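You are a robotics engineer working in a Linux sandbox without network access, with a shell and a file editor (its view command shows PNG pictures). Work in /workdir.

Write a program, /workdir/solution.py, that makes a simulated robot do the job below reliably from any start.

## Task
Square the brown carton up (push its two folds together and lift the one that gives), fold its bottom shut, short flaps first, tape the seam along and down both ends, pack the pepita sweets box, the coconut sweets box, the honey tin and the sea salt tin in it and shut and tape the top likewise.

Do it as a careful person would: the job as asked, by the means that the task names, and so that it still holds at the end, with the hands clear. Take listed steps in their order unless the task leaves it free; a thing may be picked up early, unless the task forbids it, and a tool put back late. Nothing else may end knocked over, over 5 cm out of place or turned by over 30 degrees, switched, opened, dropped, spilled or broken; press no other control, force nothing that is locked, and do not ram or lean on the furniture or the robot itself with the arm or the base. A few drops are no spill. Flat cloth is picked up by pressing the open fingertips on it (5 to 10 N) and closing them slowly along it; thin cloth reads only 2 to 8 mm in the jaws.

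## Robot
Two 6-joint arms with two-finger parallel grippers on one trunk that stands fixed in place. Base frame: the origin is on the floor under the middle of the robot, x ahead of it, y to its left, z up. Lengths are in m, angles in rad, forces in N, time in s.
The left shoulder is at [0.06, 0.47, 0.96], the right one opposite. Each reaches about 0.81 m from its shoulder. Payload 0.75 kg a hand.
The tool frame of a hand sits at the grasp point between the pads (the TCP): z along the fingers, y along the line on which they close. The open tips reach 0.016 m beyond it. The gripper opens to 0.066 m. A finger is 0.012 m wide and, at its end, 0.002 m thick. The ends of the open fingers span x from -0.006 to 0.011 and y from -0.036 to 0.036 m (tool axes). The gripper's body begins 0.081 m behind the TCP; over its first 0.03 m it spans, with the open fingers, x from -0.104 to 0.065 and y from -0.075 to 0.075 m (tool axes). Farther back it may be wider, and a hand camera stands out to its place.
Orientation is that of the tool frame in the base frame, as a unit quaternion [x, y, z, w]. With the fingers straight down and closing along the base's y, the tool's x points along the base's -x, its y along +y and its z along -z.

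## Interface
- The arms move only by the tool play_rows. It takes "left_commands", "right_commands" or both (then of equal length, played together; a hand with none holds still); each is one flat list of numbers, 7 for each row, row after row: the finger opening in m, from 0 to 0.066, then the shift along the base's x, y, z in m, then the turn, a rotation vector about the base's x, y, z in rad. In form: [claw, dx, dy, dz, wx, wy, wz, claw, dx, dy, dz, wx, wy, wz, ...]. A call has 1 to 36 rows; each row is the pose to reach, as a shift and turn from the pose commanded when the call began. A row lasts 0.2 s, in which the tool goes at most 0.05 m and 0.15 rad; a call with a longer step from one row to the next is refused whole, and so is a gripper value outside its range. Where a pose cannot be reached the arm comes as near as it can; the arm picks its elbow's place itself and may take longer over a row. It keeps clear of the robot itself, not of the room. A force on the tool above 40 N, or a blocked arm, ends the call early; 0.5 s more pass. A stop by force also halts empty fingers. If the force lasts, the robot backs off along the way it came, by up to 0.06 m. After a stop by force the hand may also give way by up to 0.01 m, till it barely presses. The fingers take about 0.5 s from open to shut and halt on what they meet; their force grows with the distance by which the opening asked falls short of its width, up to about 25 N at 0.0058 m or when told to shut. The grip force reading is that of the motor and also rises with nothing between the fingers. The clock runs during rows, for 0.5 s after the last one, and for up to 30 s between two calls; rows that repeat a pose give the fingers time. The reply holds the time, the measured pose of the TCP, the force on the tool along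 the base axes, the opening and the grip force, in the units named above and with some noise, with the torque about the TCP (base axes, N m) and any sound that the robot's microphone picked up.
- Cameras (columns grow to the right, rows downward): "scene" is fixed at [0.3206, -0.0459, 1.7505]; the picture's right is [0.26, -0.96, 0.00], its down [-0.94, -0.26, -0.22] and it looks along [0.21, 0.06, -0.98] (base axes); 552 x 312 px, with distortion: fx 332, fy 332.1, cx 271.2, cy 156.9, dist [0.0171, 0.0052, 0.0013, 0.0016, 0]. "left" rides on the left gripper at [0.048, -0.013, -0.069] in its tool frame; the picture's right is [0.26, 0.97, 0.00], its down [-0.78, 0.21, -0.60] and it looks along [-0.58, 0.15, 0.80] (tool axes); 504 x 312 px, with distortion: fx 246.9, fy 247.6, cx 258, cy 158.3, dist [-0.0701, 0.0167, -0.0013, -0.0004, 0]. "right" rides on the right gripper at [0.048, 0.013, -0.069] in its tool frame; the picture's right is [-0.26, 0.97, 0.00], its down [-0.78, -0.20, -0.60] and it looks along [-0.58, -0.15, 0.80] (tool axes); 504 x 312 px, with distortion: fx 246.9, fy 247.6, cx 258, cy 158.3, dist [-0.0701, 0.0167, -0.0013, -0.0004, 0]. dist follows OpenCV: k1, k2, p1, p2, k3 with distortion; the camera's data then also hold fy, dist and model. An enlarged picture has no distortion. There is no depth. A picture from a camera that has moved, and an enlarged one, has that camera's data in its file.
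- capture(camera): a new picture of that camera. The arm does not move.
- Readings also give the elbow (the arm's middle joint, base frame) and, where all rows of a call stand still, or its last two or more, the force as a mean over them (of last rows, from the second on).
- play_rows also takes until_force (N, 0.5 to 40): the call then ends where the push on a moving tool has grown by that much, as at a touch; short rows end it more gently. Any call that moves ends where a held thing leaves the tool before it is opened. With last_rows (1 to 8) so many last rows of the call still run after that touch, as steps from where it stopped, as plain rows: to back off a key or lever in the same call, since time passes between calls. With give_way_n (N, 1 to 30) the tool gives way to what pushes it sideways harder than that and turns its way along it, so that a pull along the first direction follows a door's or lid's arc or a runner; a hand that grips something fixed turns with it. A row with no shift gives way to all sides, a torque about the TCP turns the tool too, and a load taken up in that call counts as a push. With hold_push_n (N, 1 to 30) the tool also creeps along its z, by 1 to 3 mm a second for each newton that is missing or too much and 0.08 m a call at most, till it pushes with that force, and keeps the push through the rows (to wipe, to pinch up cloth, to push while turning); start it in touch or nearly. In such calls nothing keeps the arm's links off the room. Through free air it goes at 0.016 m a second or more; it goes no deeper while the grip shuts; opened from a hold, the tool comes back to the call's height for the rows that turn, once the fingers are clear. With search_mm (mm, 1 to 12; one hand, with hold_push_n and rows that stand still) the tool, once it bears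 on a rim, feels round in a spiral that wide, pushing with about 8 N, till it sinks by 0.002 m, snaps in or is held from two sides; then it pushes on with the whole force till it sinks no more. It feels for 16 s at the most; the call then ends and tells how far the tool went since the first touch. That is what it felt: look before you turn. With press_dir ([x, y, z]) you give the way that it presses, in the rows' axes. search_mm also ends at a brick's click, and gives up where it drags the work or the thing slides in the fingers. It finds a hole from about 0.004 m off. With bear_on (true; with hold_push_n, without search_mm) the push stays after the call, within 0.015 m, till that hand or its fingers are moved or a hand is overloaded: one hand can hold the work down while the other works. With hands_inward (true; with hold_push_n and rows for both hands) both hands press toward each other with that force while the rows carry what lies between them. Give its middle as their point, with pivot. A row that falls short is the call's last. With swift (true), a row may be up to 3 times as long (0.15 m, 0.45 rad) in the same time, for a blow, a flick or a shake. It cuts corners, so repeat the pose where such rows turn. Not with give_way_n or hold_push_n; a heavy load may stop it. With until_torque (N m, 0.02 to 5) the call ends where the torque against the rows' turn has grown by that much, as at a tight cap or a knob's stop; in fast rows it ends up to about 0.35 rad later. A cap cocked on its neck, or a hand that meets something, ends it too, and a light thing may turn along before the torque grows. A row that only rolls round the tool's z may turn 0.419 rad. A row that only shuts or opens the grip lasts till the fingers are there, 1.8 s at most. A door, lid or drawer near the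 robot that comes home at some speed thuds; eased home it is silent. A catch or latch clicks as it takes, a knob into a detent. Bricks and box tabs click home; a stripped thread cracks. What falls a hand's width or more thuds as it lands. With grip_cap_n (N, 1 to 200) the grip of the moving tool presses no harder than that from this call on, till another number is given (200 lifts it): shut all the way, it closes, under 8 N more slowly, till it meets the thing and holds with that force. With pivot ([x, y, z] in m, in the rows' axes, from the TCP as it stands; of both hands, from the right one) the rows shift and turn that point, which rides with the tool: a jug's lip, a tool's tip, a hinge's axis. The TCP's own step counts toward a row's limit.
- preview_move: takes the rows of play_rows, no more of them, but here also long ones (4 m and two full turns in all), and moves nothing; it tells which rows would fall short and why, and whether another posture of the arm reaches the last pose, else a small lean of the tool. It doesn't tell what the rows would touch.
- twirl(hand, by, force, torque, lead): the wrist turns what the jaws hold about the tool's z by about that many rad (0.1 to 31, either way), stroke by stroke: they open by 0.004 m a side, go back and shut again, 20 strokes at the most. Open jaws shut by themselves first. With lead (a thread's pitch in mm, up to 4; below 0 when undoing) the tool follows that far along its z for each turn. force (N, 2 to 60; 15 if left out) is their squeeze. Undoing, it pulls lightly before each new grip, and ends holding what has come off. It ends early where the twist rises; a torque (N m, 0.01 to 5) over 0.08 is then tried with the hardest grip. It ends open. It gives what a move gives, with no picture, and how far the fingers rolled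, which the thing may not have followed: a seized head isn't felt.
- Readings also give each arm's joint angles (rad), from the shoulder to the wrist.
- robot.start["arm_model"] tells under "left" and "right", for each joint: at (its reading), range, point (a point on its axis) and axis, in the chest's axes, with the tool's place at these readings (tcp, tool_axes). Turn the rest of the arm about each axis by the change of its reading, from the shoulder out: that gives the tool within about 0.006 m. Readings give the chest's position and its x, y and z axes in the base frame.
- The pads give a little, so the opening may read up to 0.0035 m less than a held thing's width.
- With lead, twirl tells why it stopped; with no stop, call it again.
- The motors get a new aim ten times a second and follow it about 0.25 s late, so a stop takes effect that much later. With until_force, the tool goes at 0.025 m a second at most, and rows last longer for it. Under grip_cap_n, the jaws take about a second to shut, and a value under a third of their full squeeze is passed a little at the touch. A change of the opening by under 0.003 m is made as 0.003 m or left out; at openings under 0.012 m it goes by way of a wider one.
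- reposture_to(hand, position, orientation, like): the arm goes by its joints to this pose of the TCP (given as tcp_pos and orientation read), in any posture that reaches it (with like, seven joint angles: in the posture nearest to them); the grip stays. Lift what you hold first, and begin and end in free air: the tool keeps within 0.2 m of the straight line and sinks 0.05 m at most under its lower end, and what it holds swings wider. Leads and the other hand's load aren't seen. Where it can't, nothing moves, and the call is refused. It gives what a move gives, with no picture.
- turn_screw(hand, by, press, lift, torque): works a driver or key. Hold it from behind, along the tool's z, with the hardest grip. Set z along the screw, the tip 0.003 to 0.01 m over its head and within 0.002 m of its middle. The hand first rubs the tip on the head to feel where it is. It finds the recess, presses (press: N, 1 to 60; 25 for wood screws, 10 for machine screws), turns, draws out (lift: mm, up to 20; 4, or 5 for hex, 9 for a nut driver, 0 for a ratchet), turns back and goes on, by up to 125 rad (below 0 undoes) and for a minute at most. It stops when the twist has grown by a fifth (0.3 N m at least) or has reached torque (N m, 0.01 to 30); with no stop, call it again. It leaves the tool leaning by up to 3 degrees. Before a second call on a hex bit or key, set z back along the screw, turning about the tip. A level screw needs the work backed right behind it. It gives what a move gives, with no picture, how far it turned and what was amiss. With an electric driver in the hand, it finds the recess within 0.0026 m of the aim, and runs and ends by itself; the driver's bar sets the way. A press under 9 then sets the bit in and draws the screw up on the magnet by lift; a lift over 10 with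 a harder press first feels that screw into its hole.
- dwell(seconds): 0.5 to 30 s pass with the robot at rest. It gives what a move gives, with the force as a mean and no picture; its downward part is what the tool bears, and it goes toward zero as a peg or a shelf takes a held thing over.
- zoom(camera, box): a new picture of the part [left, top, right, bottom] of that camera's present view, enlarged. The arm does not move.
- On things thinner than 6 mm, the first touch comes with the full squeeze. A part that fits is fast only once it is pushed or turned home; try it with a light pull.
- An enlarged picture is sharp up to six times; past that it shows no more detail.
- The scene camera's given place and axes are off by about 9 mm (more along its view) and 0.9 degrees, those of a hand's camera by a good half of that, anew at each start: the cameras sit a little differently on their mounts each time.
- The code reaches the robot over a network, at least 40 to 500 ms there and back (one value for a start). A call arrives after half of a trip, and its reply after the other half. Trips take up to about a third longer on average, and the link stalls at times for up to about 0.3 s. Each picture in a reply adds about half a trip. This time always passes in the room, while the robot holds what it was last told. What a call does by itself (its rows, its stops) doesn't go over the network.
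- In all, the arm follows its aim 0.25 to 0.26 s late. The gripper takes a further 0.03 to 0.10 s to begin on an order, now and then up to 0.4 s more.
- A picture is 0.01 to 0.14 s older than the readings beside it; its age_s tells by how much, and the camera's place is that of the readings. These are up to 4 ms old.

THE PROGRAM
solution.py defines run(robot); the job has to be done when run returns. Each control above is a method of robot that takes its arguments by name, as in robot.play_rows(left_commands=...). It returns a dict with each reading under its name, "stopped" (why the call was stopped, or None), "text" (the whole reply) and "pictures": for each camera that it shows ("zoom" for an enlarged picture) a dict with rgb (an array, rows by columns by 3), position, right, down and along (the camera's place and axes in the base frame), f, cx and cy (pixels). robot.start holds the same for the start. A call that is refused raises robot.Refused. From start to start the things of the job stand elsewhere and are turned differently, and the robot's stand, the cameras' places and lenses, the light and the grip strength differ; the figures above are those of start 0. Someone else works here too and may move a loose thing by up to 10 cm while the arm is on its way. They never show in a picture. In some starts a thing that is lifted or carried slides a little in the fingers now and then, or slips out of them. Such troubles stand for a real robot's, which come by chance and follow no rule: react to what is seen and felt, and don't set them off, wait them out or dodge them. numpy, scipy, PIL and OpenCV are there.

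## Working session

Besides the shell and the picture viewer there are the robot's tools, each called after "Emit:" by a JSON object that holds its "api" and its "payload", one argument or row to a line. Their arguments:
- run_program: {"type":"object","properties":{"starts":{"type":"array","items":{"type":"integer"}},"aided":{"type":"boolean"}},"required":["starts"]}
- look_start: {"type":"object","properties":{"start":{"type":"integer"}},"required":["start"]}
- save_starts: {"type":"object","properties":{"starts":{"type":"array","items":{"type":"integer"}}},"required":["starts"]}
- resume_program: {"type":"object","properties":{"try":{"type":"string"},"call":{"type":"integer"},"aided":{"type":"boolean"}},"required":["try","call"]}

Start 0 reads:
t: 0.0
left_tcp_pos: [0.3658, 0.202, 1.0263]
left_orientation: [0.002, 1.0, 0.007, -0.009]
left_wrist_force: [0.2, 0.2, -0.7]
left_ft_torque: [0.0, 0.01, -0.01]
left_grip_width: 0.066
left_grip_force: 0.0
left_joint angles: [0.719, 0.178, 0.0, 1.457, 0.002, 1.531, 0.716]
left_elbow: [0.1439, 0.3968, 1.245]
right_tcp_pos: [0.3156, -0.1595, 1.0276]
right_orientation: [-0.002, 1.0, -0.009, -0.006]
right_wrist_force: [0.4, -0.9, 0.5]
right_ft_torque: [-0.01, 0.02, 0.0]
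right_grip_width: 0.066
right_grip_force: 0.1
right_joint angles: [0.883, 0.162, 0.0, 1.471, 0.0, 1.529, 0.878]
right_elbow: [0.1279, -0.3871, 1.2461]
chest position: [-0.0, -0.0, 0.96]
chest axes: [[1.0, -0.0002, 0.0], [0.0002, 1.0, 0.0], [0.0, 0.0, 1.0]]
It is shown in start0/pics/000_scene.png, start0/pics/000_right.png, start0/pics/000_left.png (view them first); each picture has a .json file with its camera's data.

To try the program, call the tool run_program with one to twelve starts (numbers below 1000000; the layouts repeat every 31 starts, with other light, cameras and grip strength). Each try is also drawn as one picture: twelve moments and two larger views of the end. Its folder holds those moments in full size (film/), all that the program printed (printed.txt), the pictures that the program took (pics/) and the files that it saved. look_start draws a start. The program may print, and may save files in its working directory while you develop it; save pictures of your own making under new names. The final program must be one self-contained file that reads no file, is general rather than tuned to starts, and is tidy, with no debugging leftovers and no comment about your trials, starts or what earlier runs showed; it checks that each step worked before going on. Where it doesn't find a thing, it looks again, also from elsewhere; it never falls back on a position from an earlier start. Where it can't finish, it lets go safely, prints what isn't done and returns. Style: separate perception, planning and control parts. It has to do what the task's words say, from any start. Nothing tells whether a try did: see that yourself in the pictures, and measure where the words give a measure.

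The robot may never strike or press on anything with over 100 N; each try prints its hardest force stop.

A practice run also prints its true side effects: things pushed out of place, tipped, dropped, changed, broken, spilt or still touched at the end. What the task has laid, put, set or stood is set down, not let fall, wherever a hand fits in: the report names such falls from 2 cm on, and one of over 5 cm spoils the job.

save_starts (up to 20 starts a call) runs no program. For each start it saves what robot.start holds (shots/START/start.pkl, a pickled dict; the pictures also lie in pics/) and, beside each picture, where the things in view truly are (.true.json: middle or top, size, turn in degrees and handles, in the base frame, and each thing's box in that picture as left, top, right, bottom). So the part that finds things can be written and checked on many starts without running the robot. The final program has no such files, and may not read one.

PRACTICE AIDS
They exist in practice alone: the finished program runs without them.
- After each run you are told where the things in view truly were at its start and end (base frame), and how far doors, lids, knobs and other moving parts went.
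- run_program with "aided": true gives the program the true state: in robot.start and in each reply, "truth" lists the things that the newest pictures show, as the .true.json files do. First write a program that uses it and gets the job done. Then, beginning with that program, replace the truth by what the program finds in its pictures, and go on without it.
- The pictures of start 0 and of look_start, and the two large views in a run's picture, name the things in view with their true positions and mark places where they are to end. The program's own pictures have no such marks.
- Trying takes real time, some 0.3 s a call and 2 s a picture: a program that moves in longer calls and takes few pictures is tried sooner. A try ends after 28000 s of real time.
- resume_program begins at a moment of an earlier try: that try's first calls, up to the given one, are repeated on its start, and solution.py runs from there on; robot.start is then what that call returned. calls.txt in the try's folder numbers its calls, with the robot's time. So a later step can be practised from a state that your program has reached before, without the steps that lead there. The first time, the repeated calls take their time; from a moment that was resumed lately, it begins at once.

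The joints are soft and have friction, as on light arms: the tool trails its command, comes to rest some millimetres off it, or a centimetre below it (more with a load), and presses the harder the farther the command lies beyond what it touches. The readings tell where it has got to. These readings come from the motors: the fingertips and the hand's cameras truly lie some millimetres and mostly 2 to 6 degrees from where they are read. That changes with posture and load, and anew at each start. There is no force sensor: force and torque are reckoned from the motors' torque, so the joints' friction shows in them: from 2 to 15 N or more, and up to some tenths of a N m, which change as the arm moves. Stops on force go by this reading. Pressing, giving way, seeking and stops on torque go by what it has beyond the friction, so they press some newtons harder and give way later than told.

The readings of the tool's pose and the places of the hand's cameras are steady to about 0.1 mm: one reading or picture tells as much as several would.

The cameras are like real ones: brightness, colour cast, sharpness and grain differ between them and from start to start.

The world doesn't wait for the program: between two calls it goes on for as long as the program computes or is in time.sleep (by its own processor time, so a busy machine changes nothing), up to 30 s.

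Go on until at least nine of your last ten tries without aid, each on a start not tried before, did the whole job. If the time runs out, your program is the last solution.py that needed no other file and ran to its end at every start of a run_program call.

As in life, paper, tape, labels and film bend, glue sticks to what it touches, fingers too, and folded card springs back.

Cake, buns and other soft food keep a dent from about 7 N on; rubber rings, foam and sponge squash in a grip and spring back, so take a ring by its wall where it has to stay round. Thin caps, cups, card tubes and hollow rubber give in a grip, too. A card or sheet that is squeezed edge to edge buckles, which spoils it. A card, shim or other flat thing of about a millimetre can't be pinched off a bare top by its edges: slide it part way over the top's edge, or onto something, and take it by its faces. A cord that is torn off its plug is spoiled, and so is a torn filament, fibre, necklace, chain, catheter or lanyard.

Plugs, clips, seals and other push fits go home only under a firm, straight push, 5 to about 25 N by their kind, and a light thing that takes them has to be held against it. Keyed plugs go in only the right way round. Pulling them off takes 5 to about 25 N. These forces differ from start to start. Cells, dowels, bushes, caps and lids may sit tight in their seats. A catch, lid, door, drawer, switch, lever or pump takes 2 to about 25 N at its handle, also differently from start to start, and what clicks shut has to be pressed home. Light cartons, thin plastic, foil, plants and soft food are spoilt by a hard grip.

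```bash
cd /workdir; ls -laR . | head -50; nproc; free -g; python3 -c "import numpy, scipy, cv2, PIL; print(numpy.__version__, scipy.__version__, cv2.__version__, PIL.__version__)"; pip list 2>/dev/null | head -80
```

```text
.:
total 16
drwxr-xr-x  4 agent agent 4096 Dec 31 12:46 .
drwxr-xr-x 22 root  root  4096 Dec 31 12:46 ..
drwxr-xr-x  2 agent agent 4096 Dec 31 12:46 pics
drwxr-xr-x  3 agent agent 4096 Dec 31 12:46 start0

./pics:
total 8
drwxr-xr-x 2 agent agent 4096 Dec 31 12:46 .
drwxr-xr-x 4 agent agent 4096 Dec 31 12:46 ..

./start0:
total 12
drwxr-xr-x 3 agent agent 4096 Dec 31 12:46 .
drwxr-xr-x 4 agent agent 4096 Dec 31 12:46 ..
drwxr-xr-x 2 agent agent 4096 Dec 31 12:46 pics

./start0/pics:
total 740
drwxr-xr-x 2 agent agent   4096 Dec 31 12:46 .
drwxr-xr-x 3 agent agent   4096 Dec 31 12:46 ..
-rw-r--r-- 1 agent agent    278 Jan  1  1970 000_left.json
-rw-r--r-- 1 agent agent 248052 Jan  1  1970 000_left.png
-rw-r--r-- 1 agent agent    280 Jan  1  1970 000_right.json
-rw-r--r-- 1 agent agent 204437 Jan  1  1970 000_right.png
-rw-r--r-- 1 agent agent    276 Jan  1  1970 000_scene.json
-rw-r--r-- 1 agent agent 280488 Jan  1  1970 000_scene.png
2
               total        used        free      shared  buff/cache   available
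Mem:               3           0           3           0           0           3
Swap:              0           0           0
2.3.5 1.16.1 4.12.0 12.3.0
```

View /workdir/start0/pics/000_scene.png

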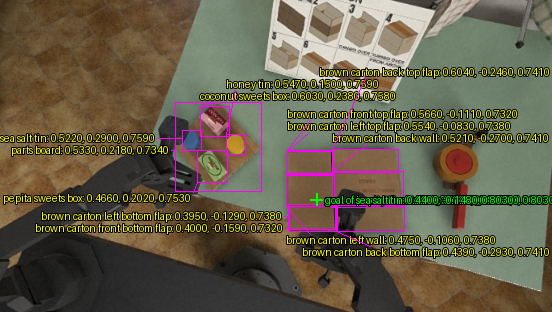

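View /workdir/start0/pics/000_right.png

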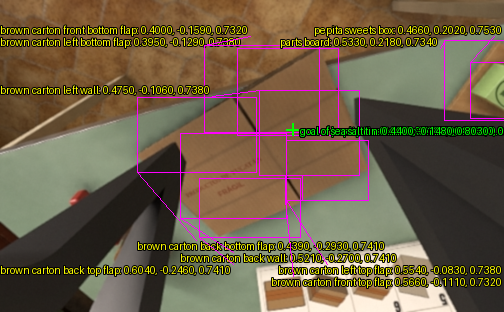

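View /workdir/start0/pics/000_left.png

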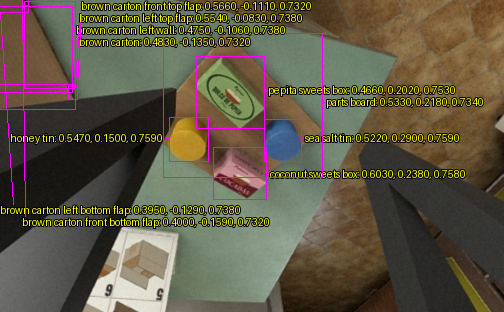

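Emit:
{"api": "save_starts", "payload": {
  "starts": [0,1,2,3,4,5,6,7,8,9,10,11,12,13,14,15,16,17,18,19]
}}

```text
shots/0: start.pkl, pics/000_scene.true.json, pics/000_right.true.json, pics/000_left.true.json
shots/1: start.pkl, pics/000_scene.true.json, pics/000_right.true.json, pics/000_left.true.json
shots/2: start.pkl, pics/000_scene.true.json, pics/000_right.true.json, pics/000_left.true.json
shots/3: start.pkl, pics/000_scene.true.json, pics/000_right.true.json, pics/000_left.true.json
shots/4: start.pkl, pics/000_scene.true.json, pics/000_right.true.json, pics/000_left.true.json
shots/5: start.pkl, pics/000_scene.true.json, pics/000_right.true.json, pics/000_left.true.json
shots/6: start.pkl, pics/000_scene.true.json, pics/000_right.true.json, pics/000_left.true.json
shots/7: start.pkl, pics/000_scene.true.json, pics/000_right.true.json, pics/000_left.true.json
shots/8: start.pkl, pics/000_scene.true.json, pics/000_right.true.json, pics/000_left.true.json
shots/9: start.pkl, pics/000_scene.true.json, pics/000_right.true.json, pics/000_left.true.json
shots/10: start.pkl, pics/000_scene.true.json, pics/000_right.true.json, pics/000_left.true.json
shots/11: start.pkl, pics/000_scene.true.json, pics/000_right.true.json, pics/000_left.true.json
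shots/12: start.pkl, pics/000_scene.true.json, pics/000_right.true.json, pics/000_left.true.json
shots/13: start.pkl, pics/000_scene.true.json, pics/000_right.true.json, pics/000_left.true.json
shots/14: start.pkl, pics/000_scene.true.json, pics/000_right.true.json, pics/000_left.true.json
shots/15: start.pkl, pics/000_scene.true.json, pics/000_right.true.json, pics/000_left.true.json
shots/16: start.pkl, pics/000_scene.true.json, pics/000_right.true.json, pics/000_left.true.json
shots/17: start.pkl, pics/000_scene.true.json, pics/000_right.true.json, pics/000_left.true.json
shots/18: start.pkl, pics/000_scene.true.json, pics/000_right.true.json, pics/000_left.true.json
shots/19: start.pkl, pics/000_scene.true.json, pics/000_right.true.json, pics/000_left.true.json
```

```bash
cd /workdir; cat start0/pics/*.json; ls -R shots | head -40; cat shots/0/pics/*scene*.true.json
```

```text
{"position": [0.3186, 0.1891, 1.0957], "right": [-0.2526, 0.9674, 0.0183], "down": [0.7862, 0.1942, 0.5865], "along": [0.5639, 0.1624, -0.8097], "f": 246.9, "cx": 258.0, "cy": 158.3, "fy": 247.6, "dist": [-0.0701, 0.0167, -0.0013, -0.0004, 0], "model": "radial", "age_s": 0.024}{"position": [0.2686, -0.146, 1.0971], "right": [0.2517, 0.9676, -0.0198], "down": [0.7842, -0.1919, 0.5901], "along": [0.5672, -0.1641, -0.8071], "f": 246.9, "cx": 258.0, "cy": 158.3, "fy": 247.6, "dist": [-0.0701, 0.0167, -0.0013, -0.0004, 0], "model": "radial", "age_s": 0.051}{"position": [0.3206, -0.0459, 1.7505], "right": [0.2644, -0.9644, 0.0], "down": [-0.9414, -0.2581, -0.2173], "along": [0.2096, 0.0575, -0.9761], "f": 332.0, "cx": 271.2, "cy": 156.9, "fy": 332.1, "dist": [0.0171, 0.0052, 0.0013, 0.0016, 0], "model": "radial", "age_s": 0.026}shots:
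0
1
10
11
12
13
14
15
16
17
18
19
2
3
4
5
6
7
8
9

shots/0:
pics
start.pkl

shots/0/pics:
000_left.json
000_left.png
000_left.true.json
000_right.json
000_right.png
000_right.true.json
000_scene.json
000_scene.png
000_scene.true.json

shots/1:
pics
start.pkl
{"time_s": 0.0, "things": [{"name": "brown carton", "centre": [0.483, -0.135, 0.732], "size": [0.2, 0.101, 0.004], "yaw": -74.0, "tilt": 0, "foot_top_z": [0.73, 0.733]}, {"name": "pepita sweets box", "centre": [0.466, 0.202, 0.753], "size": [0.085, 0.048, 0.03], "yaw": 53.0, "tilt": 0, "foot_top_z": [0.738, 0.768], "box": [197, 150, 227, 182]}, {"name": "brown carton inside", "top": [0.44, -0.148, 0.803], "size": [0.188, 0.128], "yaw": -74.0}, {"name": "coconut sweets box", "centre": [0.603, 0.238, 0.758], "size": [0.075, 0.05, 0.04], "yaw": 61.0, "tilt": 0, "foot_top_z": [0.738, 0.778], "box": [200, 106, 229, 136]}, {"name": "honey tin", "centre": [0.547, 0.15, 0.759], "size": [0.054, 0.054, 0.042], "yaw": 57.0, "tilt": 0, "foot_top_z": [0.738, 0.78], "box": [226, 134, 245, 154]}, {"name": "sea salt tin", "centre": [0.522, 0.29, 0.759], "size": [0.054, 0.054, 0.042], "yaw": 57.0, "tilt": 0, "foot_top_z": [0.738, 0.78], "box": [182, 130, 201, 150]}, {"name": "brown carton left bottom flap", "centre": [0.395, -0.129, 0.738], "handles": [[0.375, -0.158, 0.739]], "moves": "turns", "axis": [0.28, -0.96, 0.03], "pivot": [0.43, -0.119, 0.738], "now": 0.0, "shut_open": [90.0, 0.0], "box": [288, 204, 335, 229]}, {"name": "brown carton front bottom flap", "centre": [0.4, -0.159, 0.732], "handles": [[0.365, -0.135, 0.732]], "moves": "turns", "axis": [-0.28, 0.96, 0.0], "pivot": [0.434, -0.149, 0.732], "now": 0.0, "shut_open": [90.0, 0.0], "box": [289, 206, 337, 231]}, {"name": "parts board", "centre": [0.533, 0.218, 0.734], "size":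 [0.21, 0.2, 0.008], "yaw": 57.0, "tilt": 0, "foot_top_z": [0.73, 0.738], "box": [175, 102, 261, 191]}, {"name": "brown carton left wall", "centre": [0.475, -0.106, 0.738], "moves": "turns", "axis": [-0.96, -0.28, 0.0], "pivot": [0.494, -0.174, 0.739], "now": 2.0, "shut_open": [90.0, 0.0], "box": [286, 174, 334, 206]}, {"name": "brown carton back bottom flap", "centre": [0.439, -0.293, 0.741], "handles": [[0.421, -0.332, 0.741]], "moves": "turns", "axis": [0.28, -0.96, 0.0], "pivot": [0.473, -0.284, 0.741], "now": 0.0, "shut_open": [90.0, 0.0], "box": [336, 205, 404, 231]}, {"name": "brown carton back wall", "centre": [0.521, -0.27, 0.741], "moves": "turns", "axis": [-0.96, -0.28, 0.0], "pivot": [0.549, -0.366, 0.739], "now": 178.0, "shut_open": [90.0, 0.0], "box": [332, 171, 403, 207]}, {"name": "brown carton left top flap", "centre": [0.554, -0.083, 0.738], "handles": [[0.58, -0.076, 0.738]], "moves": "turns", "axis": [-0.28, 0.96, -0.03], "pivot": [0.519, -0.093, 0.738], "now": 0.0, "shut_open": [90.0, 0.0], "box": [287, 151, 332, 175]}, {"name": "brown carton front top flap", "centre": [0.566, -0.111, 0.732], "handles": [[0.592, -0.104, 0.732]], "moves": "turns", "axis": [0.28, -0.96, 0.0], "pivot": [0.532, -0.121, 0.732], "now": 0.0, "shut_open": [90.0, 0.0], "box": [287, 150, 333, 173]}, {"name": "brown carton back top flap", "centre": [0.604, -0.246, 0.741], "handles": [[0.631, -0.238, 0.741]], "moves": "turns", "axis": [-0.28, 0.96, 0.0], "pivot": [0.57, -0.256, 0.741], "now": 0.0, "shut_open": [90.0, 0.0], "box": [332, 149, 398, 172]}]}
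```

```bash
cd /workdir; python3 -c "
import pickle,json
d=pickle.load(open('shots/0/start.pkl','rb'))
for k,v in d.items():
    if k=='pictures':
        for c,p in v.items(): print(c,{a:(b if a!='rgb' else b.shape) for a,b in p.items()})
    else: print(k,v)
for s in range(20):
    names={}
    for c in ['scene','left','right']:
        for t in json.load(open(f'shots/{s}/pics/000_{c}.true.json'))['things']:
            names[t['name']]=t
    print(s, len(names))
    for n,t in names.items():
        if 'flap' in n or 'wall' in n: continue
        print('   ',n,{k:v for k,v in t.items() if k not in('name','box')})
"
python3 -c "
from PIL import Image
ims=[Image.open(f'/workdir/shots/{s}/pics/000_scene.png') for s in range(12)]
W,H=ims[0].size
o=Image.new('RGB',(W*3,H*4))
for i,m in enumerate(ims): o.paste(m,((i%3)*W,(i//3)*H))
o.save('/tmp/a.png')
ims[0].resize((W*3,H*3),Image.LANCZOS).save('/tmp/b.png')
"
```

```text
stopped None
text t: 0.0
left_tcp_pos: [0.3658, 0.202, 1.0263]
left_orientation: [0.002, 1.0, 0.007, -0.009]
left_wrist_force: [0.2, 0.2, -0.7]
left_ft_torque: [0.0, 0.01, -0.01]
left_grip_width: 0.066
left_grip_force: 0.0
left_joint angles: [0.719, 0.178, 0.0, 1.457, 0.002, 1.531, 0.716]
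left_elbow: [0.1439, 0.3968, 1.245]
right_tcp_pos: [0.3156, -0.1595, 1.0276]
right_orientation: [-0.002, 1.0, -0.009, -0.006]
right_wrist_force: [0.4, -0.9, 0.5]
right_ft_torque: [-0.01, 0.02, 0.0]
right_grip_width: 0.066
right_grip_force: 0.1
right_joint angles: [0.883, 0.162, 0.0, 1.471, 0.0, 1.529, 0.878]
right_elbow: [0.1279, -0.3871, 1.2461]
chest position: [-0.0, -0.0, 0.96]
chest axes: [[1.0, -0.0002, 0.0], [0.0002, 1.0, 0.0], [0.0, 0.0, 1.0]]
t 0.0
left_tcp_pos [0.3658, 0.202, 1.0263]
left_orientation [0.002, 1.0, 0.007, -0.009]
left_wrist_force [0.2, 0.2, -0.7]
left_ft_torque [0.0, 0.01, -0.01]
left_grip_width 0.066
left_grip_force 0.0
left_joint angles [0.719, 0.178, 0.0, 1.457, 0.002, 1.531, 0.716]
left_elbow [0.1439, 0.3968, 1.245]
right_tcp_pos [0.3156, -0.1595, 1.0276]
right_orientation [-0.002, 1.0, -0.009, -0.006]
right_wrist_force [0.4, -0.9, 0.5]
right_ft_torque [-0.01, 0.02, 0.0]
right_grip_width 0.066
right_grip_force 0.1
right_joint angles [0.883, 0.162, 0.0, 1.471, 0.0, 1.529, 0.878]
right_elbow [0.1279, -0.3871, 1.2461]
chest position [-0.0, -0.0, 0.96]
chest axes [[1.0, -0.0002, 0.0], [0.0002, 1.0, 0.0], [0.0, 0.0, 1.0]]
scene {'position': array([ 0.3206, -0.0459,  1.7505]), 'right': array([ 0.2644, -0.9644,  0.    ]), 'down': array([-0.9414, -0.2581, -0.2173]), 'along': array([ 0.2096,  0.0575, -0.9761]), 'f': 332.0, 'cx': 271.2, 'cy': 156.9, 'fy': 332.1, 'dist': array([0.0171, 0.0052, 0.0013, 0.0016, 0.    ]), 'model': 'radial', 'age_s': 0.026, 'rgb': (312, 552, 3)}
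right {'position': array([ 0.2686, -0.146 ,  1.0971]), 'right': array([ 0.2517,  0.9676, -0.0198]), 'down': array([ 0.7842, -0.1919,  0.5901]), 'along': array([ 0.5672, -0.1641, -0.8071]), 'f': 246.9, 'cx': 258.0, 'cy': 158.3, 'fy': 247.6, 'dist': array([-0.0701,  0.0167, -0.0013, -0.0004,  0.    ]), 'model': 'radial', 'age_s': 0.051, 'rgb': (312, 504, 3)}
left {'position': array([0.3186, 0.1891, 1.0957]), 'right': array([-0.2526,  0.9674,  0.0183]), 'down': array([0.7862, 0.1942, 0.5865]), 'along': array([ 0.5639,  0.1624, -0.8097]), 'f': 246.9, 'cx': 258.0, 'cy': 158.3, 'fy': 247.6, 'dist': array([-0.0701,  0.0167, -0.0013, -0.0004,  0.    ]), 'model': 'radial', 'age_s': 0.024, 'rgb': (312, 504, 3)}
arm_model {'left': {'at': [0.71908, 0.17733, 0.0, 1.45665, 0.00087, 1.53013, 0.71506], 'range': [[-3.05433, 3.05433], [-1.81514, 1.22173], [0.0, 0.0], [0.03491, 3.10669], [-3.05433, 3.05433], [-1.8326, 2.19911], [-3.05433, 3.05433]], 'point': [[0.06, 0.47, -0.0481], [0.06, 0.47, 0.0], [0.06, 0.47, 0.0], [0.1439, 0.3965, 0.2848], [0.2941, 0.2651, 0.2722], [0.3692, 0.1993, 0.2659], [0.3674, 0.2008, 0.1612]], 'axis': [[0.0, 0.0, -1.0], [0.6587, 0.7524, 0.0], [0.0, 0.0, 0.0], [0.6587, 0.7524, 0.0], [-0.7509, 0.6574, 0.063], [0.6587, 0.7524, -0.0009], [0.0174, -0.014, 0.9998]], 'slides': [False, False, False, False, False, False, False], 'tcp': [0.3658, 0.2021, 0.0662], 'tool_axes': [[-0.9999, 0.0032, 0.0166], [0.0034, 0.9999, 0.014], [-0.0166, 0.014, -0.9998]]}, 'right': {'at': [0.88279, 0.16214, 0.0, 1.47219, -0.0007, 1.52926, 0.87738], 'range': [[-3.05433, 3.05433], [-1.81514, 1.22173], [0.0, 0.0], [0.03491, 3.10669], [-3.05433, 3.05433], [-1.8326, 2.19911], [-3.05433, 3.05433]], 'point': [[0.06, -0.47, -0.048], [0.06, -0.47, 0.0], [0.06, -0.47, 0.0], [0.1281, -0.3872, 0.2864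], [0.2548, -0.233, 0.2737], [0.3182, -0.1559, 0.2674], [0.3168, -0.1577, 0.1627]], 'axis': [[0.0, 0.0, 1.0], [-0.7725, 0.635, 0.0], [0.0, 0.0, 0.0], [-0.7725, 0.635, 0.0], [0.6338, 0.7709, -0.0635], [-0.7725, 0.635, -0.0008], [-0.0134, -0.0175, -0.9998]], 'slides': [False, False, False, False, False, False, False], 'tcp': [0.3156, -0.1594, 0.0677], 'tool_axes': [[-0.9999, -0.0045, 0.0127], [-0.0047, 0.9998, -0.0174], [-0.0126, -0.0175, -0.9998]]}}
0 15
    brown carton {'centre': [0.483, -0.135, 0.732], 'size': [0.2, 0.101, 0.004], 'yaw': -74.0, 'tilt': 0, 'foot_top_z': [0.73, 0.733]}
    pepita sweets box {'centre': [0.466, 0.202, 0.753], 'size': [0.085, 0.048, 0.03], 'yaw': 53.0, 'tilt': 0, 'foot_top_z': [0.738, 0.768]}
    brown carton inside {'top': [0.44, -0.148, 0.803], 'size': [0.188, 0.128], 'yaw': -74.0}
    coconut sweets box {'centre': [0.603, 0.238, 0.758], 'size': [0.075, 0.05, 0.04], 'yaw': 61.0, 'tilt': 0, 'foot_top_z': [0.738, 0.778]}
    honey tin {'centre': [0.547, 0.15, 0.759], 'size': [0.054, 0.054, 0.042], 'yaw': 57.0, 'tilt': 0, 'foot_top_z': [0.738, 0.78]}
    sea salt tin {'centre': [0.522, 0.29, 0.759], 'size': [0.054, 0.054, 0.042], 'yaw': 57.0, 'tilt': 0, 'foot_top_z': [0.738, 0.78]}
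    parts board {'centre': [0.533, 0.218, 0.734], 'size': [0.21, 0.2, 0.008], 'yaw': 57.0, 'tilt': 0, 'foot_top_z': [0.73, 0.738]}
1 14
    pepita sweets box {'centre': [0.575, 0.15, 0.753], 'size': [0.085, 0.048, 0.03], 'yaw': 71.0, 'tilt': 0, 'foot_top_z': [0.738, 0.768]}
    brown carton inside {'top': [0.457, -0.188, 0.803], 'size': [0.188, 0.128], 'yaw': -75.0}
    coconut sweets box {'centre': [0.695, 0.226, 0.758], 'size': [0.075, 0.05, 0.04], 'yaw': 79.0, 'tilt': 0, 'foot_top_z': [0.738, 0.778]}
    honey tin {'centre': [0.667, 0.125, 0.759], 'size': [0.054, 0.054, 0.042], 'yaw': 75.0, 'tilt': 0, 'foot_top_z': [0.738, 0.78]}
    sea salt tin {'centre': [0.603, 0.252, 0.759], 'size': [0.054, 0.054, 0.042], 'yaw': 75.0, 'tilt': 0, 'foot_top_z': [0.738, 0.78]}
    red tape gun {'centre': [0.562, -0.568, 0.759], 'size': [0.307, 0.125, 0.058], 'yaw': 11.0, 'tilt': 0, 'foot_top_z': [0.73, 0.788], 'handles': [[0.474, -0.603, 0.759]]}
2 15
    brown carton {'centre': [0.492, -0.148, 0.732], 'size': [0.2, 0.101, 0.004], 'yaw': -74.0, 'tilt': 0, 'foot_top_z': [0.73, 0.733]}
    pepita sweets box {'centre': [0.483, 0.167, 0.753], 'size': [0.085, 0.048, 0.03], 'yaw': 88.0, 'tilt': 0, 'foot_top_z': [0.738, 0.768]}
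    brown carton inside {'top': [0.449, -0.16, 0.803], 'size': [0.188, 0.128], 'yaw': -74.0}
    coconut sweets box {'centre': [0.575, 0.276, 0.758], 'size': [0.075, 0.05, 0.04], 'yaw': 96.0, 'tilt': 0, 'foot_top_z': [0.738, 0.778]}
    honey tin {'centre': [0.579, 0.171, 0.759], 'size': [0.054, 0.054, 0.042], 'yaw': 92.0, 'tilt': 0, 'foot_top_z': [0.738, 0.78]}
    sea salt tin {'centre': [0.479, 0.272, 0.759], 'size': [0.054, 0.054, 0.042], 'yaw': 92.0, 'tilt': 0, 'foot_top_z': [0.738, 0.78]}
    parts board {'centre': [0.529, 0.219, 0.734], 'size': [0.21, 0.2, 0.008], 'yaw': 92.0, 'tilt': 0, 'foot_top_z': [0.73, 0.738]}
3 16
    brown carton {'centre': [0.478, -0.071, 0.732], 'size': [0.2, 0.101, 0.004], 'yaw': -83.0, 'tilt': 0, 'foot_top_z': [0.73, 0.733]}
    pepita sweets box {'centre': [0.519, 0.236, 0.753], 'size': [0.085, 0.048, 0.03], 'yaw': 77.0, 'tilt': 0, 'foot_top_z': [0.738, 0.768]}
    brown carton inside {'top': [0.434, -0.077, 0.803], 'size': [0.188, 0.128], 'yaw': -83.0}
    coconut sweets box {'centre': [0.63, 0.325, 0.758], 'size': [0.075, 0.05, 0.04], 'yaw': 85.0, 'tilt': 0, 'foot_top_z': [0.738, 0.778]}
    honey tin {'centre': [0.614, 0.221, 0.759], 'size': [0.054, 0.054, 0.042], 'yaw': 81.0, 'tilt': 0, 'foot_top_z': [0.738, 0.78]}
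    sea salt tin {'centre': [0.535, 0.339, 0.759], 'size': [0.054, 0.054, 0.042], 'yaw': 81.0, 'tilt': 0, 'foot_top_z': [0.738, 0.78]}
    parts board {'centre': [0.574, 0.278, 0.734], 'size': [0.21, 0.2, 0.008], 'yaw': 81.0, 'tilt': 0, 'foot_top_z': [0.73, 0.738]}
    red tape gun {'centre': [0.572, -0.459, 0.759], 'size': [0.307, 0.125, 0.058], 'yaw': 6.0, 'tilt': 0, 'foot_top_z': [0.73, 0.788], 'handles': [[0.481, -0.487, 0.759]]}
4 16
    brown carton {'centre': [0.328, -0.237, 0.732], 'size': [0.2, 0.101, 0.004], 'yaw': -68.0, 'tilt': 0, 'foot_top_z': [0.73, 0.733]}
    pepita sweets box {'centre': [0.47, 0.039, 0.753], 'size': [0.085, 0.048, 0.03], 'yaw': -172.0, 'tilt': 0, 'foot_top_z': [0.738, 0.768]}
    brown carton inside {'top': [0.286, -0.253, 0.803], 'size': [0.188, 0.128], 'yaw': -68.0}
    coconut sweets box {'centre': [0.347, 0.111, 0.758], 'size': [0.075, 0.05, 0.04], 'yaw': -164.0, 'tilt': 0, 'foot_top_z': [0.738, 0.778]}
    honey tin {'centre': [0.45, 0.133, 0.759], 'size': [0.054, 0.054, 0.042], 'yaw': -168.0, 'tilt': 0, 'foot_top_z': [0.738, 0.78]}
    sea salt tin {'centre': [0.368, 0.017, 0.759], 'size': [0.054, 0.054, 0.042], 'yaw': -168.0, 'tilt': 0, 'foot_top_z': [0.738, 0.78]}
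    parts board {'centre': [0.411, 0.076, 0.734], 'size': [0.21, 0.2, 0.008], 'yaw': -168.0, 'tilt': 0, 'foot_top_z': [0.73, 0.738]}
    red tape gun {'centre': [0.34, -0.626, 0.759], 'size': [0.307, 0.125, 0.058], 'yaw': 1.0, 'tilt': 0, 'foot_top_z': [0.73, 0.788], 'handles': [[0.247, -0.644, 0.759]]}
5 16
    brown carton {'centre': [0.459, -0.212, 0.732], 'size': [0.2, 0.101, 0.004], 'yaw': -96.0, 'tilt': 0, 'foot_top_z': [0.73, 0.733]}
    pepita sweets box {'centre': [0.574, 0.115, 0.753], 'size': [0.085, 0.048, 0.03], 'yaw': -171.0, 'tilt': 0, 'foot_top_z': [0.738, 0.768]}
    brown carton inside {'top': [0.414, -0.206, 0.803], 'size': [0.188, 0.128], 'yaw': -96.0}
    coconut sweets box {'centre': [0.449, 0.184, 0.758], 'size': [0.075, 0.05, 0.04], 'yaw': -163.0, 'tilt': 0, 'foot_top_z': [0.738, 0.778]}
    honey tin {'centre': [0.551, 0.208, 0.759], 'size': [0.054, 0.054, 0.042], 'yaw': -167.0, 'tilt': 0, 'foot_top_z': [0.738, 0.78]}
    sea salt tin {'centre': [0.471, 0.09, 0.759], 'size': [0.054, 0.054, 0.042], 'yaw': -167.0, 'tilt': 0, 'foot_top_z': [0.738, 0.78]}
    parts board {'centre': [0.514, 0.15, 0.734], 'size': [0.21, 0.2, 0.008], 'yaw': -167.0, 'tilt': 0, 'foot_top_z': [0.73, 0.738]}
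    red tape gun {'centre': [0.492, -0.574, 0.759], 'size': [0.307, 0.125, 0.058], 'yaw': -2.0, 'tilt': 0, 'foot_top_z': [0.73, 0.788], 'handles': [[0.398, -0.588, 0.759]]}
6 16
    brown carton {'centre': [0.44, -0.16, 0.732], 'size': [0.2, 0.101, 0.004], 'yaw': -90.0, 'tilt': 0, 'foot_top_z': [0.73, 0.733]}
    pepita sweets box {'centre': [0.578, 0.224, 0.753], 'size': [0.085, 0.048, 0.03], 'yaw': -99.0, 'tilt': 0, 'foot_top_z': [0.738, 0.768]}
    brown carton inside {'top': [0.395, -0.16, 0.803], 'size': [0.188, 0.128], 'yaw': -90.0}
    coconut sweets box {'centre': [0.473, 0.127, 0.758], 'size': [0.075, 0.05, 0.04], 'yaw': -91.0, 'tilt': 0, 'foot_top_z': [0.738, 0.778]}
    honey tin {'centre': [0.483, 0.232, 0.759], 'size': [0.054, 0.054, 0.042], 'yaw': -95.0, 'tilt': 0, 'foot_top_z': [0.738, 0.78]}
    sea salt tin {'centre': [0.569, 0.119, 0.759], 'size': [0.054, 0.054, 0.042], 'yaw': -95.0, 'tilt': 0, 'foot_top_z': [0.738, 0.78]}
    parts board {'centre': [0.526, 0.178, 0.734], 'size': [0.21, 0.2, 0.008], 'yaw': -95.0, 'tilt': 0, 'foot_top_z': [0.73, 0.738]}
    carton leaflet {'centre': [0.77, -0.13, 0.863], 'size': [0.42, 0.193, 0.265], 'yaw': -90.0, 'tilt': 0, 'foot_top_z': [0.73, 0.995]}
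7 15
    brown carton {'centre': [0.332, -0.118, 0.732], 'size': [0.2, 0.101, 0.004], 'yaw': -92.0, 'tilt': 0, 'foot_top_z': [0.73, 0.733]}
    pepita sweets box {'centre': [0.399, 0.127, 0.753], 'size': [0.085, 0.048, 0.03], 'yaw': 62.0, 'tilt': 0, 'foot_top_z': [0.738, 0.768]}
    brown carton inside {'top': [0.287, -0.117, 0.803], 'size': [0.188, 0.128], 'yaw': -92.0}
    coconut sweets box {'centre': [0.53, 0.183, 0.758], 'size': [0.075, 0.05, 0.04], 'yaw': 70.0, 'tilt': 0, 'foot_top_z': [0.738, 0.778]}
    honey tin {'centre': [0.486, 0.087, 0.759], 'size': [0.054, 0.054, 0.042], 'yaw': 66.0, 'tilt': 0, 'foot_top_z': [0.738, 0.78]}
    sea salt tin {'centre': [0.442, 0.223, 0.759], 'size': [0.054, 0.054, 0.042], 'yaw': 66.0, 'tilt': 0, 'foot_top_z': [0.738, 0.78]}
    parts board {'centre': [0.463, 0.153, 0.734], 'size': [0.21, 0.2, 0.008], 'yaw': 66.0, 'tilt': 0, 'foot_top_z': [0.73, 0.738]}
8 16
    brown carton {'centre': [0.44, -0.21, 0.732], 'size': [0.2, 0.101, 0.004], 'yaw': -90.0, 'tilt': 0, 'foot_top_z': [0.73, 0.733]}
    pepita sweets box {'centre': [0.508, 0.177, 0.753], 'size': [0.085, 0.048, 0.03], 'yaw': -106.0, 'tilt': 0, 'foot_top_z': [0.738, 0.768]}
    brown carton inside {'top': [0.395, -0.21, 0.803], 'size': [0.188, 0.128], 'yaw': -90.0}
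    coconut sweets box {'centre': [0.391, 0.096, 0.758], 'size': [0.075, 0.05, 0.04], 'yaw': -98.0, 'tilt': 0, 'foot_top_z': [0.738, 0.778]}
    honey tin {'centre': [0.414, 0.198, 0.759], 'size': [0.054, 0.054, 0.042], 'yaw': -102.0, 'tilt': 0, 'foot_top_z': [0.738, 0.78]}
    sea salt tin {'centre': [0.485, 0.075, 0.759], 'size': [0.054, 0.054, 0.042], 'yaw': -102.0, 'tilt': 0, 'foot_top_z': [0.738, 0.78]}
    parts board {'centre': [0.45, 0.139, 0.734], 'size': [0.21, 0.2, 0.008], 'yaw': -102.0, 'tilt': 0, 'foot_top_z': [0.73, 0.738]}
    red tape gun {'centre': [0.48, -0.59, 0.759], 'size': [0.307, 0.125, 0.058], 'yaw': 0.0, 'tilt': 0, 'foot_top_z': [0.73, 0.788], 'handles': [[0.386, -0.607, 0.759]]}
9 12
    pepita sweets box {'centre': [0.494, 0.118, 0.753], 'size': [0.085, 0.048, 0.03], 'yaw': 83.0, 'tilt': 0, 'foot_top_z': [0.738, 0.768]}
    brown carton inside {'top': [0.504, -0.182, 0.803], 'size': [0.188, 0.128], 'yaw': -85.0}
    coconut sweets box {'centre': [0.596, 0.217, 0.758], 'size': [0.075, 0.05, 0.04], 'yaw': 91.0, 'tilt': 0, 'foot_top_z': [0.738, 0.778]}
    honey tin {'centre': [0.59, 0.112, 0.759], 'size': [0.054, 0.054, 0.042], 'yaw': 87.0, 'tilt': 0, 'foot_top_z': [0.738, 0.78]}
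    sea salt tin {'centre': [0.5, 0.223, 0.759], 'size': [0.054, 0.054, 0.042], 'yaw': 87.0, 'tilt': 0, 'foot_top_z': [0.738, 0.78]}
10 15
    brown carton {'centre': [0.468, -0.113, 0.732], 'size': [0.2, 0.101, 0.004], 'yaw': -84.0, 'tilt': 0, 'foot_top_z': [0.73, 0.733]}
    pepita sweets box {'centre': [0.472, 0.192, 0.753], 'size': [0.085, 0.048, 0.03], 'yaw': 86.0, 'tilt': 0, 'foot_top_z': [0.738, 0.768]}
    brown carton inside {'top': [0.424, -0.118, 0.803], 'size': [0.188, 0.128], 'yaw': -84.0}
    coconut sweets box {'centre': [0.569, 0.297, 0.758], 'size': [0.075, 0.05, 0.04], 'yaw': 94.0, 'tilt': 0, 'foot_top_z': [0.738, 0.778]}
    honey tin {'centre': [0.568, 0.192, 0.759], 'size': [0.054, 0.054, 0.042], 'yaw': 90.0, 'tilt': 0, 'foot_top_z': [0.738, 0.78]}
    sea salt tin {'centre': [0.473, 0.297, 0.759], 'size': [0.054, 0.054, 0.042], 'yaw': 90.0, 'tilt': 0, 'foot_top_z': [0.738, 0.78]}
    parts board {'centre': [0.52, 0.242, 0.734], 'size': [0.21, 0.2, 0.008], 'yaw': 90.0, 'tilt': 0, 'foot_top_z': [0.73, 0.738]}
11 16
    brown carton {'centre': [0.39, -0.21, 0.732], 'size': [0.2, 0.101, 0.004], 'yaw': -90.0, 'tilt': 0, 'foot_top_z': [0.73, 0.733]}
    pepita sweets box {'centre': [0.44, 0.055, 0.753], 'size': [0.085, 0.048, 0.03], 'yaw': 137.0, 'tilt': 0, 'foot_top_z': [0.738, 0.768]}
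    brown carton inside {'top': [0.345, -0.21, 0.803], 'size': [0.188, 0.128], 'yaw': -90.0}
    coconut sweets box {'centre': [0.418, 0.196, 0.758], 'size': [0.075, 0.05, 0.04], 'yaw': 145.0, 'tilt': 0, 'foot_top_z': [0.738, 0.778]}
    honey tin {'centre': [0.5, 0.13, 0.759], 'size': [0.054, 0.054, 0.042], 'yaw': 141.0, 'tilt': 0, 'foot_top_z': [0.738, 0.78]}
    sea salt tin {'centre': [0.358, 0.121, 0.759], 'size': [0.054, 0.054, 0.042], 'yaw': 141.0, 'tilt': 0, 'foot_top_z': [0.738, 0.78]}
    parts board {'centre': [0.431, 0.124, 0.734], 'size': [0.21, 0.2, 0.008], 'yaw': 141.0, 'tilt': 0, 'foot_top_z': [0.73, 0.738]}
    carton leaflet {'centre': [0.72, -0.18, 0.863], 'size': [0.42, 0.193, 0.265], 'yaw': -90.0, 'tilt': 0, 'foot_top_z': [0.73, 0.995]}
12 15
    brown carton {'centre': [0.48, -0.094, 0.732], 'size': [0.2, 0.101, 0.004], 'yaw': -69.0, 'tilt': 0, 'foot_top_z': [0.73, 0.733]}
    pepita sweets box {'centre': [0.614, 0.282, 0.753], 'size': [0.085, 0.048, 0.03], 'yaw': -115.0, 'tilt': 0, 'foot_top_z': [0.738, 0.768]}
    brown carton inside {'top': [0.438, -0.111, 0.803], 'size': [0.188, 0.128], 'yaw': -69.0}
    coconut sweets box {'centre': [0.486, 0.219, 0.758], 'size': [0.075, 0.05, 0.04], 'yaw': -107.0, 'tilt': 0, 'foot_top_z': [0.738, 0.778]}
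    honey tin {'centre': [0.524, 0.317, 0.759], 'size': [0.054, 0.054, 0.042], 'yaw': -111.0, 'tilt': 0, 'foot_top_z': [0.738, 0.78]}
    sea salt tin {'centre': [0.576, 0.184, 0.759], 'size': [0.054, 0.054, 0.042], 'yaw': -111.0, 'tilt': 0, 'foot_top_z': [0.738, 0.78]}
    parts board {'centre': [0.551, 0.253, 0.734], 'size': [0.21, 0.2, 0.008], 'yaw': -111.0, 'tilt': 0, 'foot_top_z': [0.73, 0.738]}
13 15
    brown carton {'centre': [0.385, -0.165, 0.732], 'size': [0.2, 0.101, 0.004], 'yaw': -86.0, 'tilt': 0, 'foot_top_z': [0.73, 0.733]}
    pepita sweets box {'centre': [0.523, 0.13, 0.753], 'size': [0.085, 0.048, 0.03], 'yaw': -172.0, 'tilt': 0, 'foot_top_z': [0.738, 0.768]}
    brown carton inside {'top': [0.341, -0.169, 0.803], 'size': [0.188, 0.128], 'yaw': -86.0}
    coconut sweets box {'centre': [0.401, 0.203, 0.758], 'size': [0.075, 0.05, 0.04], 'yaw': -164.0, 'tilt': 0, 'foot_top_z': [0.738, 0.778]}
    honey tin {'centre': [0.503, 0.224, 0.759], 'size': [0.054, 0.054, 0.042], 'yaw': -168.0, 'tilt': 0, 'foot_top_z': [0.738, 0.78]}
    sea salt tin {'centre': [0.42, 0.108, 0.759], 'size': [0.054, 0.054, 0.042], 'yaw': -168.0, 'tilt': 0, 'foot_top_z': [0.738, 0.78]}
    parts board {'centre': [0.464, 0.167, 0.734], 'size': [0.21, 0.2, 0.008], 'yaw': -168.0, 'tilt': 0, 'foot_top_z': [0.73, 0.738]}
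14 13
    pepita sweets box {'centre': [0.507, 0.2, 0.753], 'size': [0.085, 0.048, 0.03], 'yaw': 28.0, 'tilt': 0, 'foot_top_z': [0.738, 0.768]}
    brown carton inside {'top': [0.453, -0.173, 0.803], 'size': [0.188, 0.128], 'yaw': -74.0}
    coconut sweets box {'centre': [0.647, 0.173, 0.758], 'size': [0.075, 0.05, 0.04], 'yaw': 36.0, 'tilt': 0, 'foot_top_z': [0.738, 0.778]}
    honey tin {'centre': [0.557, 0.118, 0.759], 'size': [0.054, 0.054, 0.042], 'yaw': 32.0, 'tilt': 0, 'foot_top_z': [0.738, 0.78]}
    sea salt tin {'centre': [0.596, 0.255, 0.759], 'size': [0.054, 0.054, 0.042], 'yaw': 32.0, 'tilt': 0, 'foot_top_z': [0.738, 0.78]}
15 16
    brown carton {'centre': [0.39, -0.21, 0.732], 'size': [0.2, 0.101, 0.004], 'yaw': -90.0, 'tilt': 0, 'foot_top_z': [0.73, 0.733]}
    pepita sweets box {'centre': [0.404, 0.182, 0.753], 'size': [0.085, 0.048, 0.03], 'yaw': -28.0, 'tilt': 0, 'foot_top_z': [0.738, 0.768]}
    brown carton inside {'top': [0.345, -0.21, 0.803], 'size': [0.188, 0.128], 'yaw': -90.0}
    coconut sweets box {'centre': [0.461, 0.052, 0.758], 'size': [0.075, 0.05, 0.04], 'yaw': -20.0, 'tilt': 0, 'foot_top_z': [0.738, 0.778]}
    honey tin {'centre': [0.365, 0.094, 0.759], 'size': [0.054, 0.054, 0.042], 'yaw': -24.0, 'tilt': 0, 'foot_top_z': [0.738, 0.78]}
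    sea salt tin {'centre': [0.5, 0.14, 0.759], 'size': [0.054, 0.054, 0.042], 'yaw': -24.0, 'tilt': 0, 'foot_top_z': [0.738, 0.78]}
    parts board {'centre': [0.43, 0.118, 0.734], 'size': [0.21, 0.2, 0.008], 'yaw': -24.0, 'tilt': 0, 'foot_top_z': [0.73, 0.738]}
    carton leaflet {'centre': [0.72, -0.18, 0.863], 'size': [0.42, 0.193, 0.265], 'yaw': -90.0, 'tilt': 0, 'foot_top_z': [0.73, 0.995]}
16 15
    pepita sweets box {'centre': [0.473, 0.146, 0.753], 'size': [0.085, 0.048, 0.03], 'yaw': 94.0, 'tilt': 0, 'foot_top_z': [0.738, 0.768]}
    brown carton inside {'top': [0.423, -0.162, 0.803], 'size': [0.188, 0.128], 'yaw': -96.0}
    coconut sweets box {'centre': [0.554, 0.263, 0.758], 'size': [0.075, 0.05, 0.04], 'yaw': 102.0, 'tilt': 0, 'foot_top_z': [0.738, 0.778]}
    honey tin {'centre': [0.568, 0.159, 0.759], 'size': [0.054, 0.054, 0.042], 'yaw': 98.0, 'tilt': 0, 'foot_top_z': [0.738, 0.78]}
    sea salt tin {'centre': [0.459, 0.25, 0.759], 'size': [0.054, 0.054, 0.042], 'yaw': 98.0, 'tilt': 0, 'foot_top_z': [0.738, 0.78]}
    parts board {'centre': [0.514, 0.202, 0.734], 'size': [0.21, 0.2, 0.008], 'yaw': 98.0, 'tilt': 0, 'foot_top_z': [0.73, 0.738]}
    red tape gun {'centre': [0.544, -0.504, 0.759], 'size': [0.307, 0.125, 0.058], 'yaw': -6.0, 'tilt': 0, 'foot_top_z': [0.73, 0.788], 'handles': [[0.449, -0.512, 0.759]]}
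17 15
    brown carton {'centre': [0.518, -0.129, 0.732], 'size': [0.2, 0.101, 0.004], 'yaw': -97.0, 'tilt': 0, 'foot_top_z': [0.73, 0.733]}
    pepita sweets box {'centre': [0.486, 0.239, 0.753], 'size': [0.085, 0.048, 0.03], 'yaw': -34.0, 'tilt': 0, 'foot_top_z': [0.738, 0.768]}
    brown carton inside {'top': [0.474, -0.123, 0.803], 'size': [0.188, 0.128], 'yaw': -97.0}
    coconut sweets box {'centre': [0.529, 0.103, 0.758], 'size': [0.075, 0.05, 0.04], 'yaw': -26.0, 'tilt': 0, 'foot_top_z': [0.738, 0.778]}
    honey tin {'centre': [0.438, 0.156, 0.759], 'size': [0.054, 0.054, 0.042], 'yaw': -30.0, 'tilt': 0, 'foot_top_z': [0.738, 0.78]}
    sea salt tin {'centre': [0.577, 0.186, 0.759], 'size': [0.054, 0.054, 0.042], 'yaw': -30.0, 'tilt': 0, 'foot_top_z': [0.738, 0.78]}
    parts board {'centre': [0.505, 0.172, 0.734], 'size': [0.21, 0.2, 0.008], 'yaw': -30.0, 'tilt': 0, 'foot_top_z': [0.73, 0.738]}
18 16
    brown carton {'centre': [0.355, -0.24, 0.732], 'size': [0.2, 0.101, 0.004], 'yaw': -83.0, 'tilt': 0, 'foot_top_z': [0.73, 0.733]}
    pepita sweets box {'centre': [0.383, 0.02, 0.753], 'size': [0.085, 0.048, 0.03], 'yaw': 141.0, 'tilt': 0, 'foot_top_z': [0.738, 0.768]}
    brown carton inside {'top': [0.311, -0.246, 0.803], 'size': [0.188, 0.128], 'yaw': -83.0}
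    coconut sweets box {'centre': [0.352, 0.158, 0.758], 'size': [0.075, 0.05, 0.04], 'yaw': 149.0, 'tilt': 0, 'foot_top_z': [0.738, 0.778]}
    honey tin {'centre': [0.438, 0.098, 0.759], 'size': [0.054, 0.054, 0.042], 'yaw': 145.0, 'tilt': 0, 'foot_top_z': [0.738, 0.78]}
    sea salt tin {'centre': [0.297, 0.08, 0.759], 'size': [0.054, 0.054, 0.042], 'yaw': 145.0, 'tilt': 0, 'foot_top_z': [0.738, 0.78]}
    parts board {'centre': [0.369, 0.087, 0.734], 'size': [0.21, 0.2, 0.008], 'yaw': 145.0, 'tilt': 0, 'foot_top_z': [0.73, 0.738]}
    carton leaflet {'centre': [0.708, -0.204, 0.863], 'size': [0.42, 0.193, 0.265], 'yaw': -82.0, 'tilt': 0, 'foot_top_z': [0.73, 0.995]}
19 16
    brown carton {'centre': [0.359, -0.2, 0.732], 'size': [0.2, 0.101, 0.004], 'yaw': -72.0, 'tilt': 0, 'foot_top_z': [0.73, 0.733]}
    pepita sweets box {'centre': [0.374, 0.109, 0.753], 'size': [0.085, 0.048, 0.03], 'yaw': 2.0, 'tilt': 0, 'foot_top_z': [0.738, 0.768]}
    brown carton inside {'top': [0.316, -0.213, 0.803], 'size': [0.188, 0.128], 'yaw': -72.0}
    coconut sweets box {'centre': [0.488, 0.023, 0.758], 'size': [0.075, 0.05, 0.04], 'yaw': 10.0, 'tilt': 0, 'foot_top_z': [0.738, 0.778]}
    honey tin {'centre': [0.383, 0.013, 0.759], 'size': [0.054, 0.054, 0.042], 'yaw': 6.0, 'tilt': 0, 'foot_top_z': [0.738, 0.78]}
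    sea salt tin {'centre': [0.478, 0.119, 0.759], 'size': [0.054, 0.054, 0.042], 'yaw': 6.0, 'tilt': 0, 'foot_top_z': [0.738, 0.78]}
    parts board {'centre': [0.428, 0.066, 0.734], 'size': [0.21, 0.2, 0.008], 'yaw': 6.0, 'tilt': 0, 'foot_top_z': [0.73, 0.738]}
    red tape gun {'centre': [0.4, -0.568, 0.759], 'size': [0.307, 0.125, 0.058], 'yaw': 0.0, 'tilt': 0, 'foot_top_z': [0.73, 0.788], 'handles': [[0.306, -0.586, 0.759]]}
```

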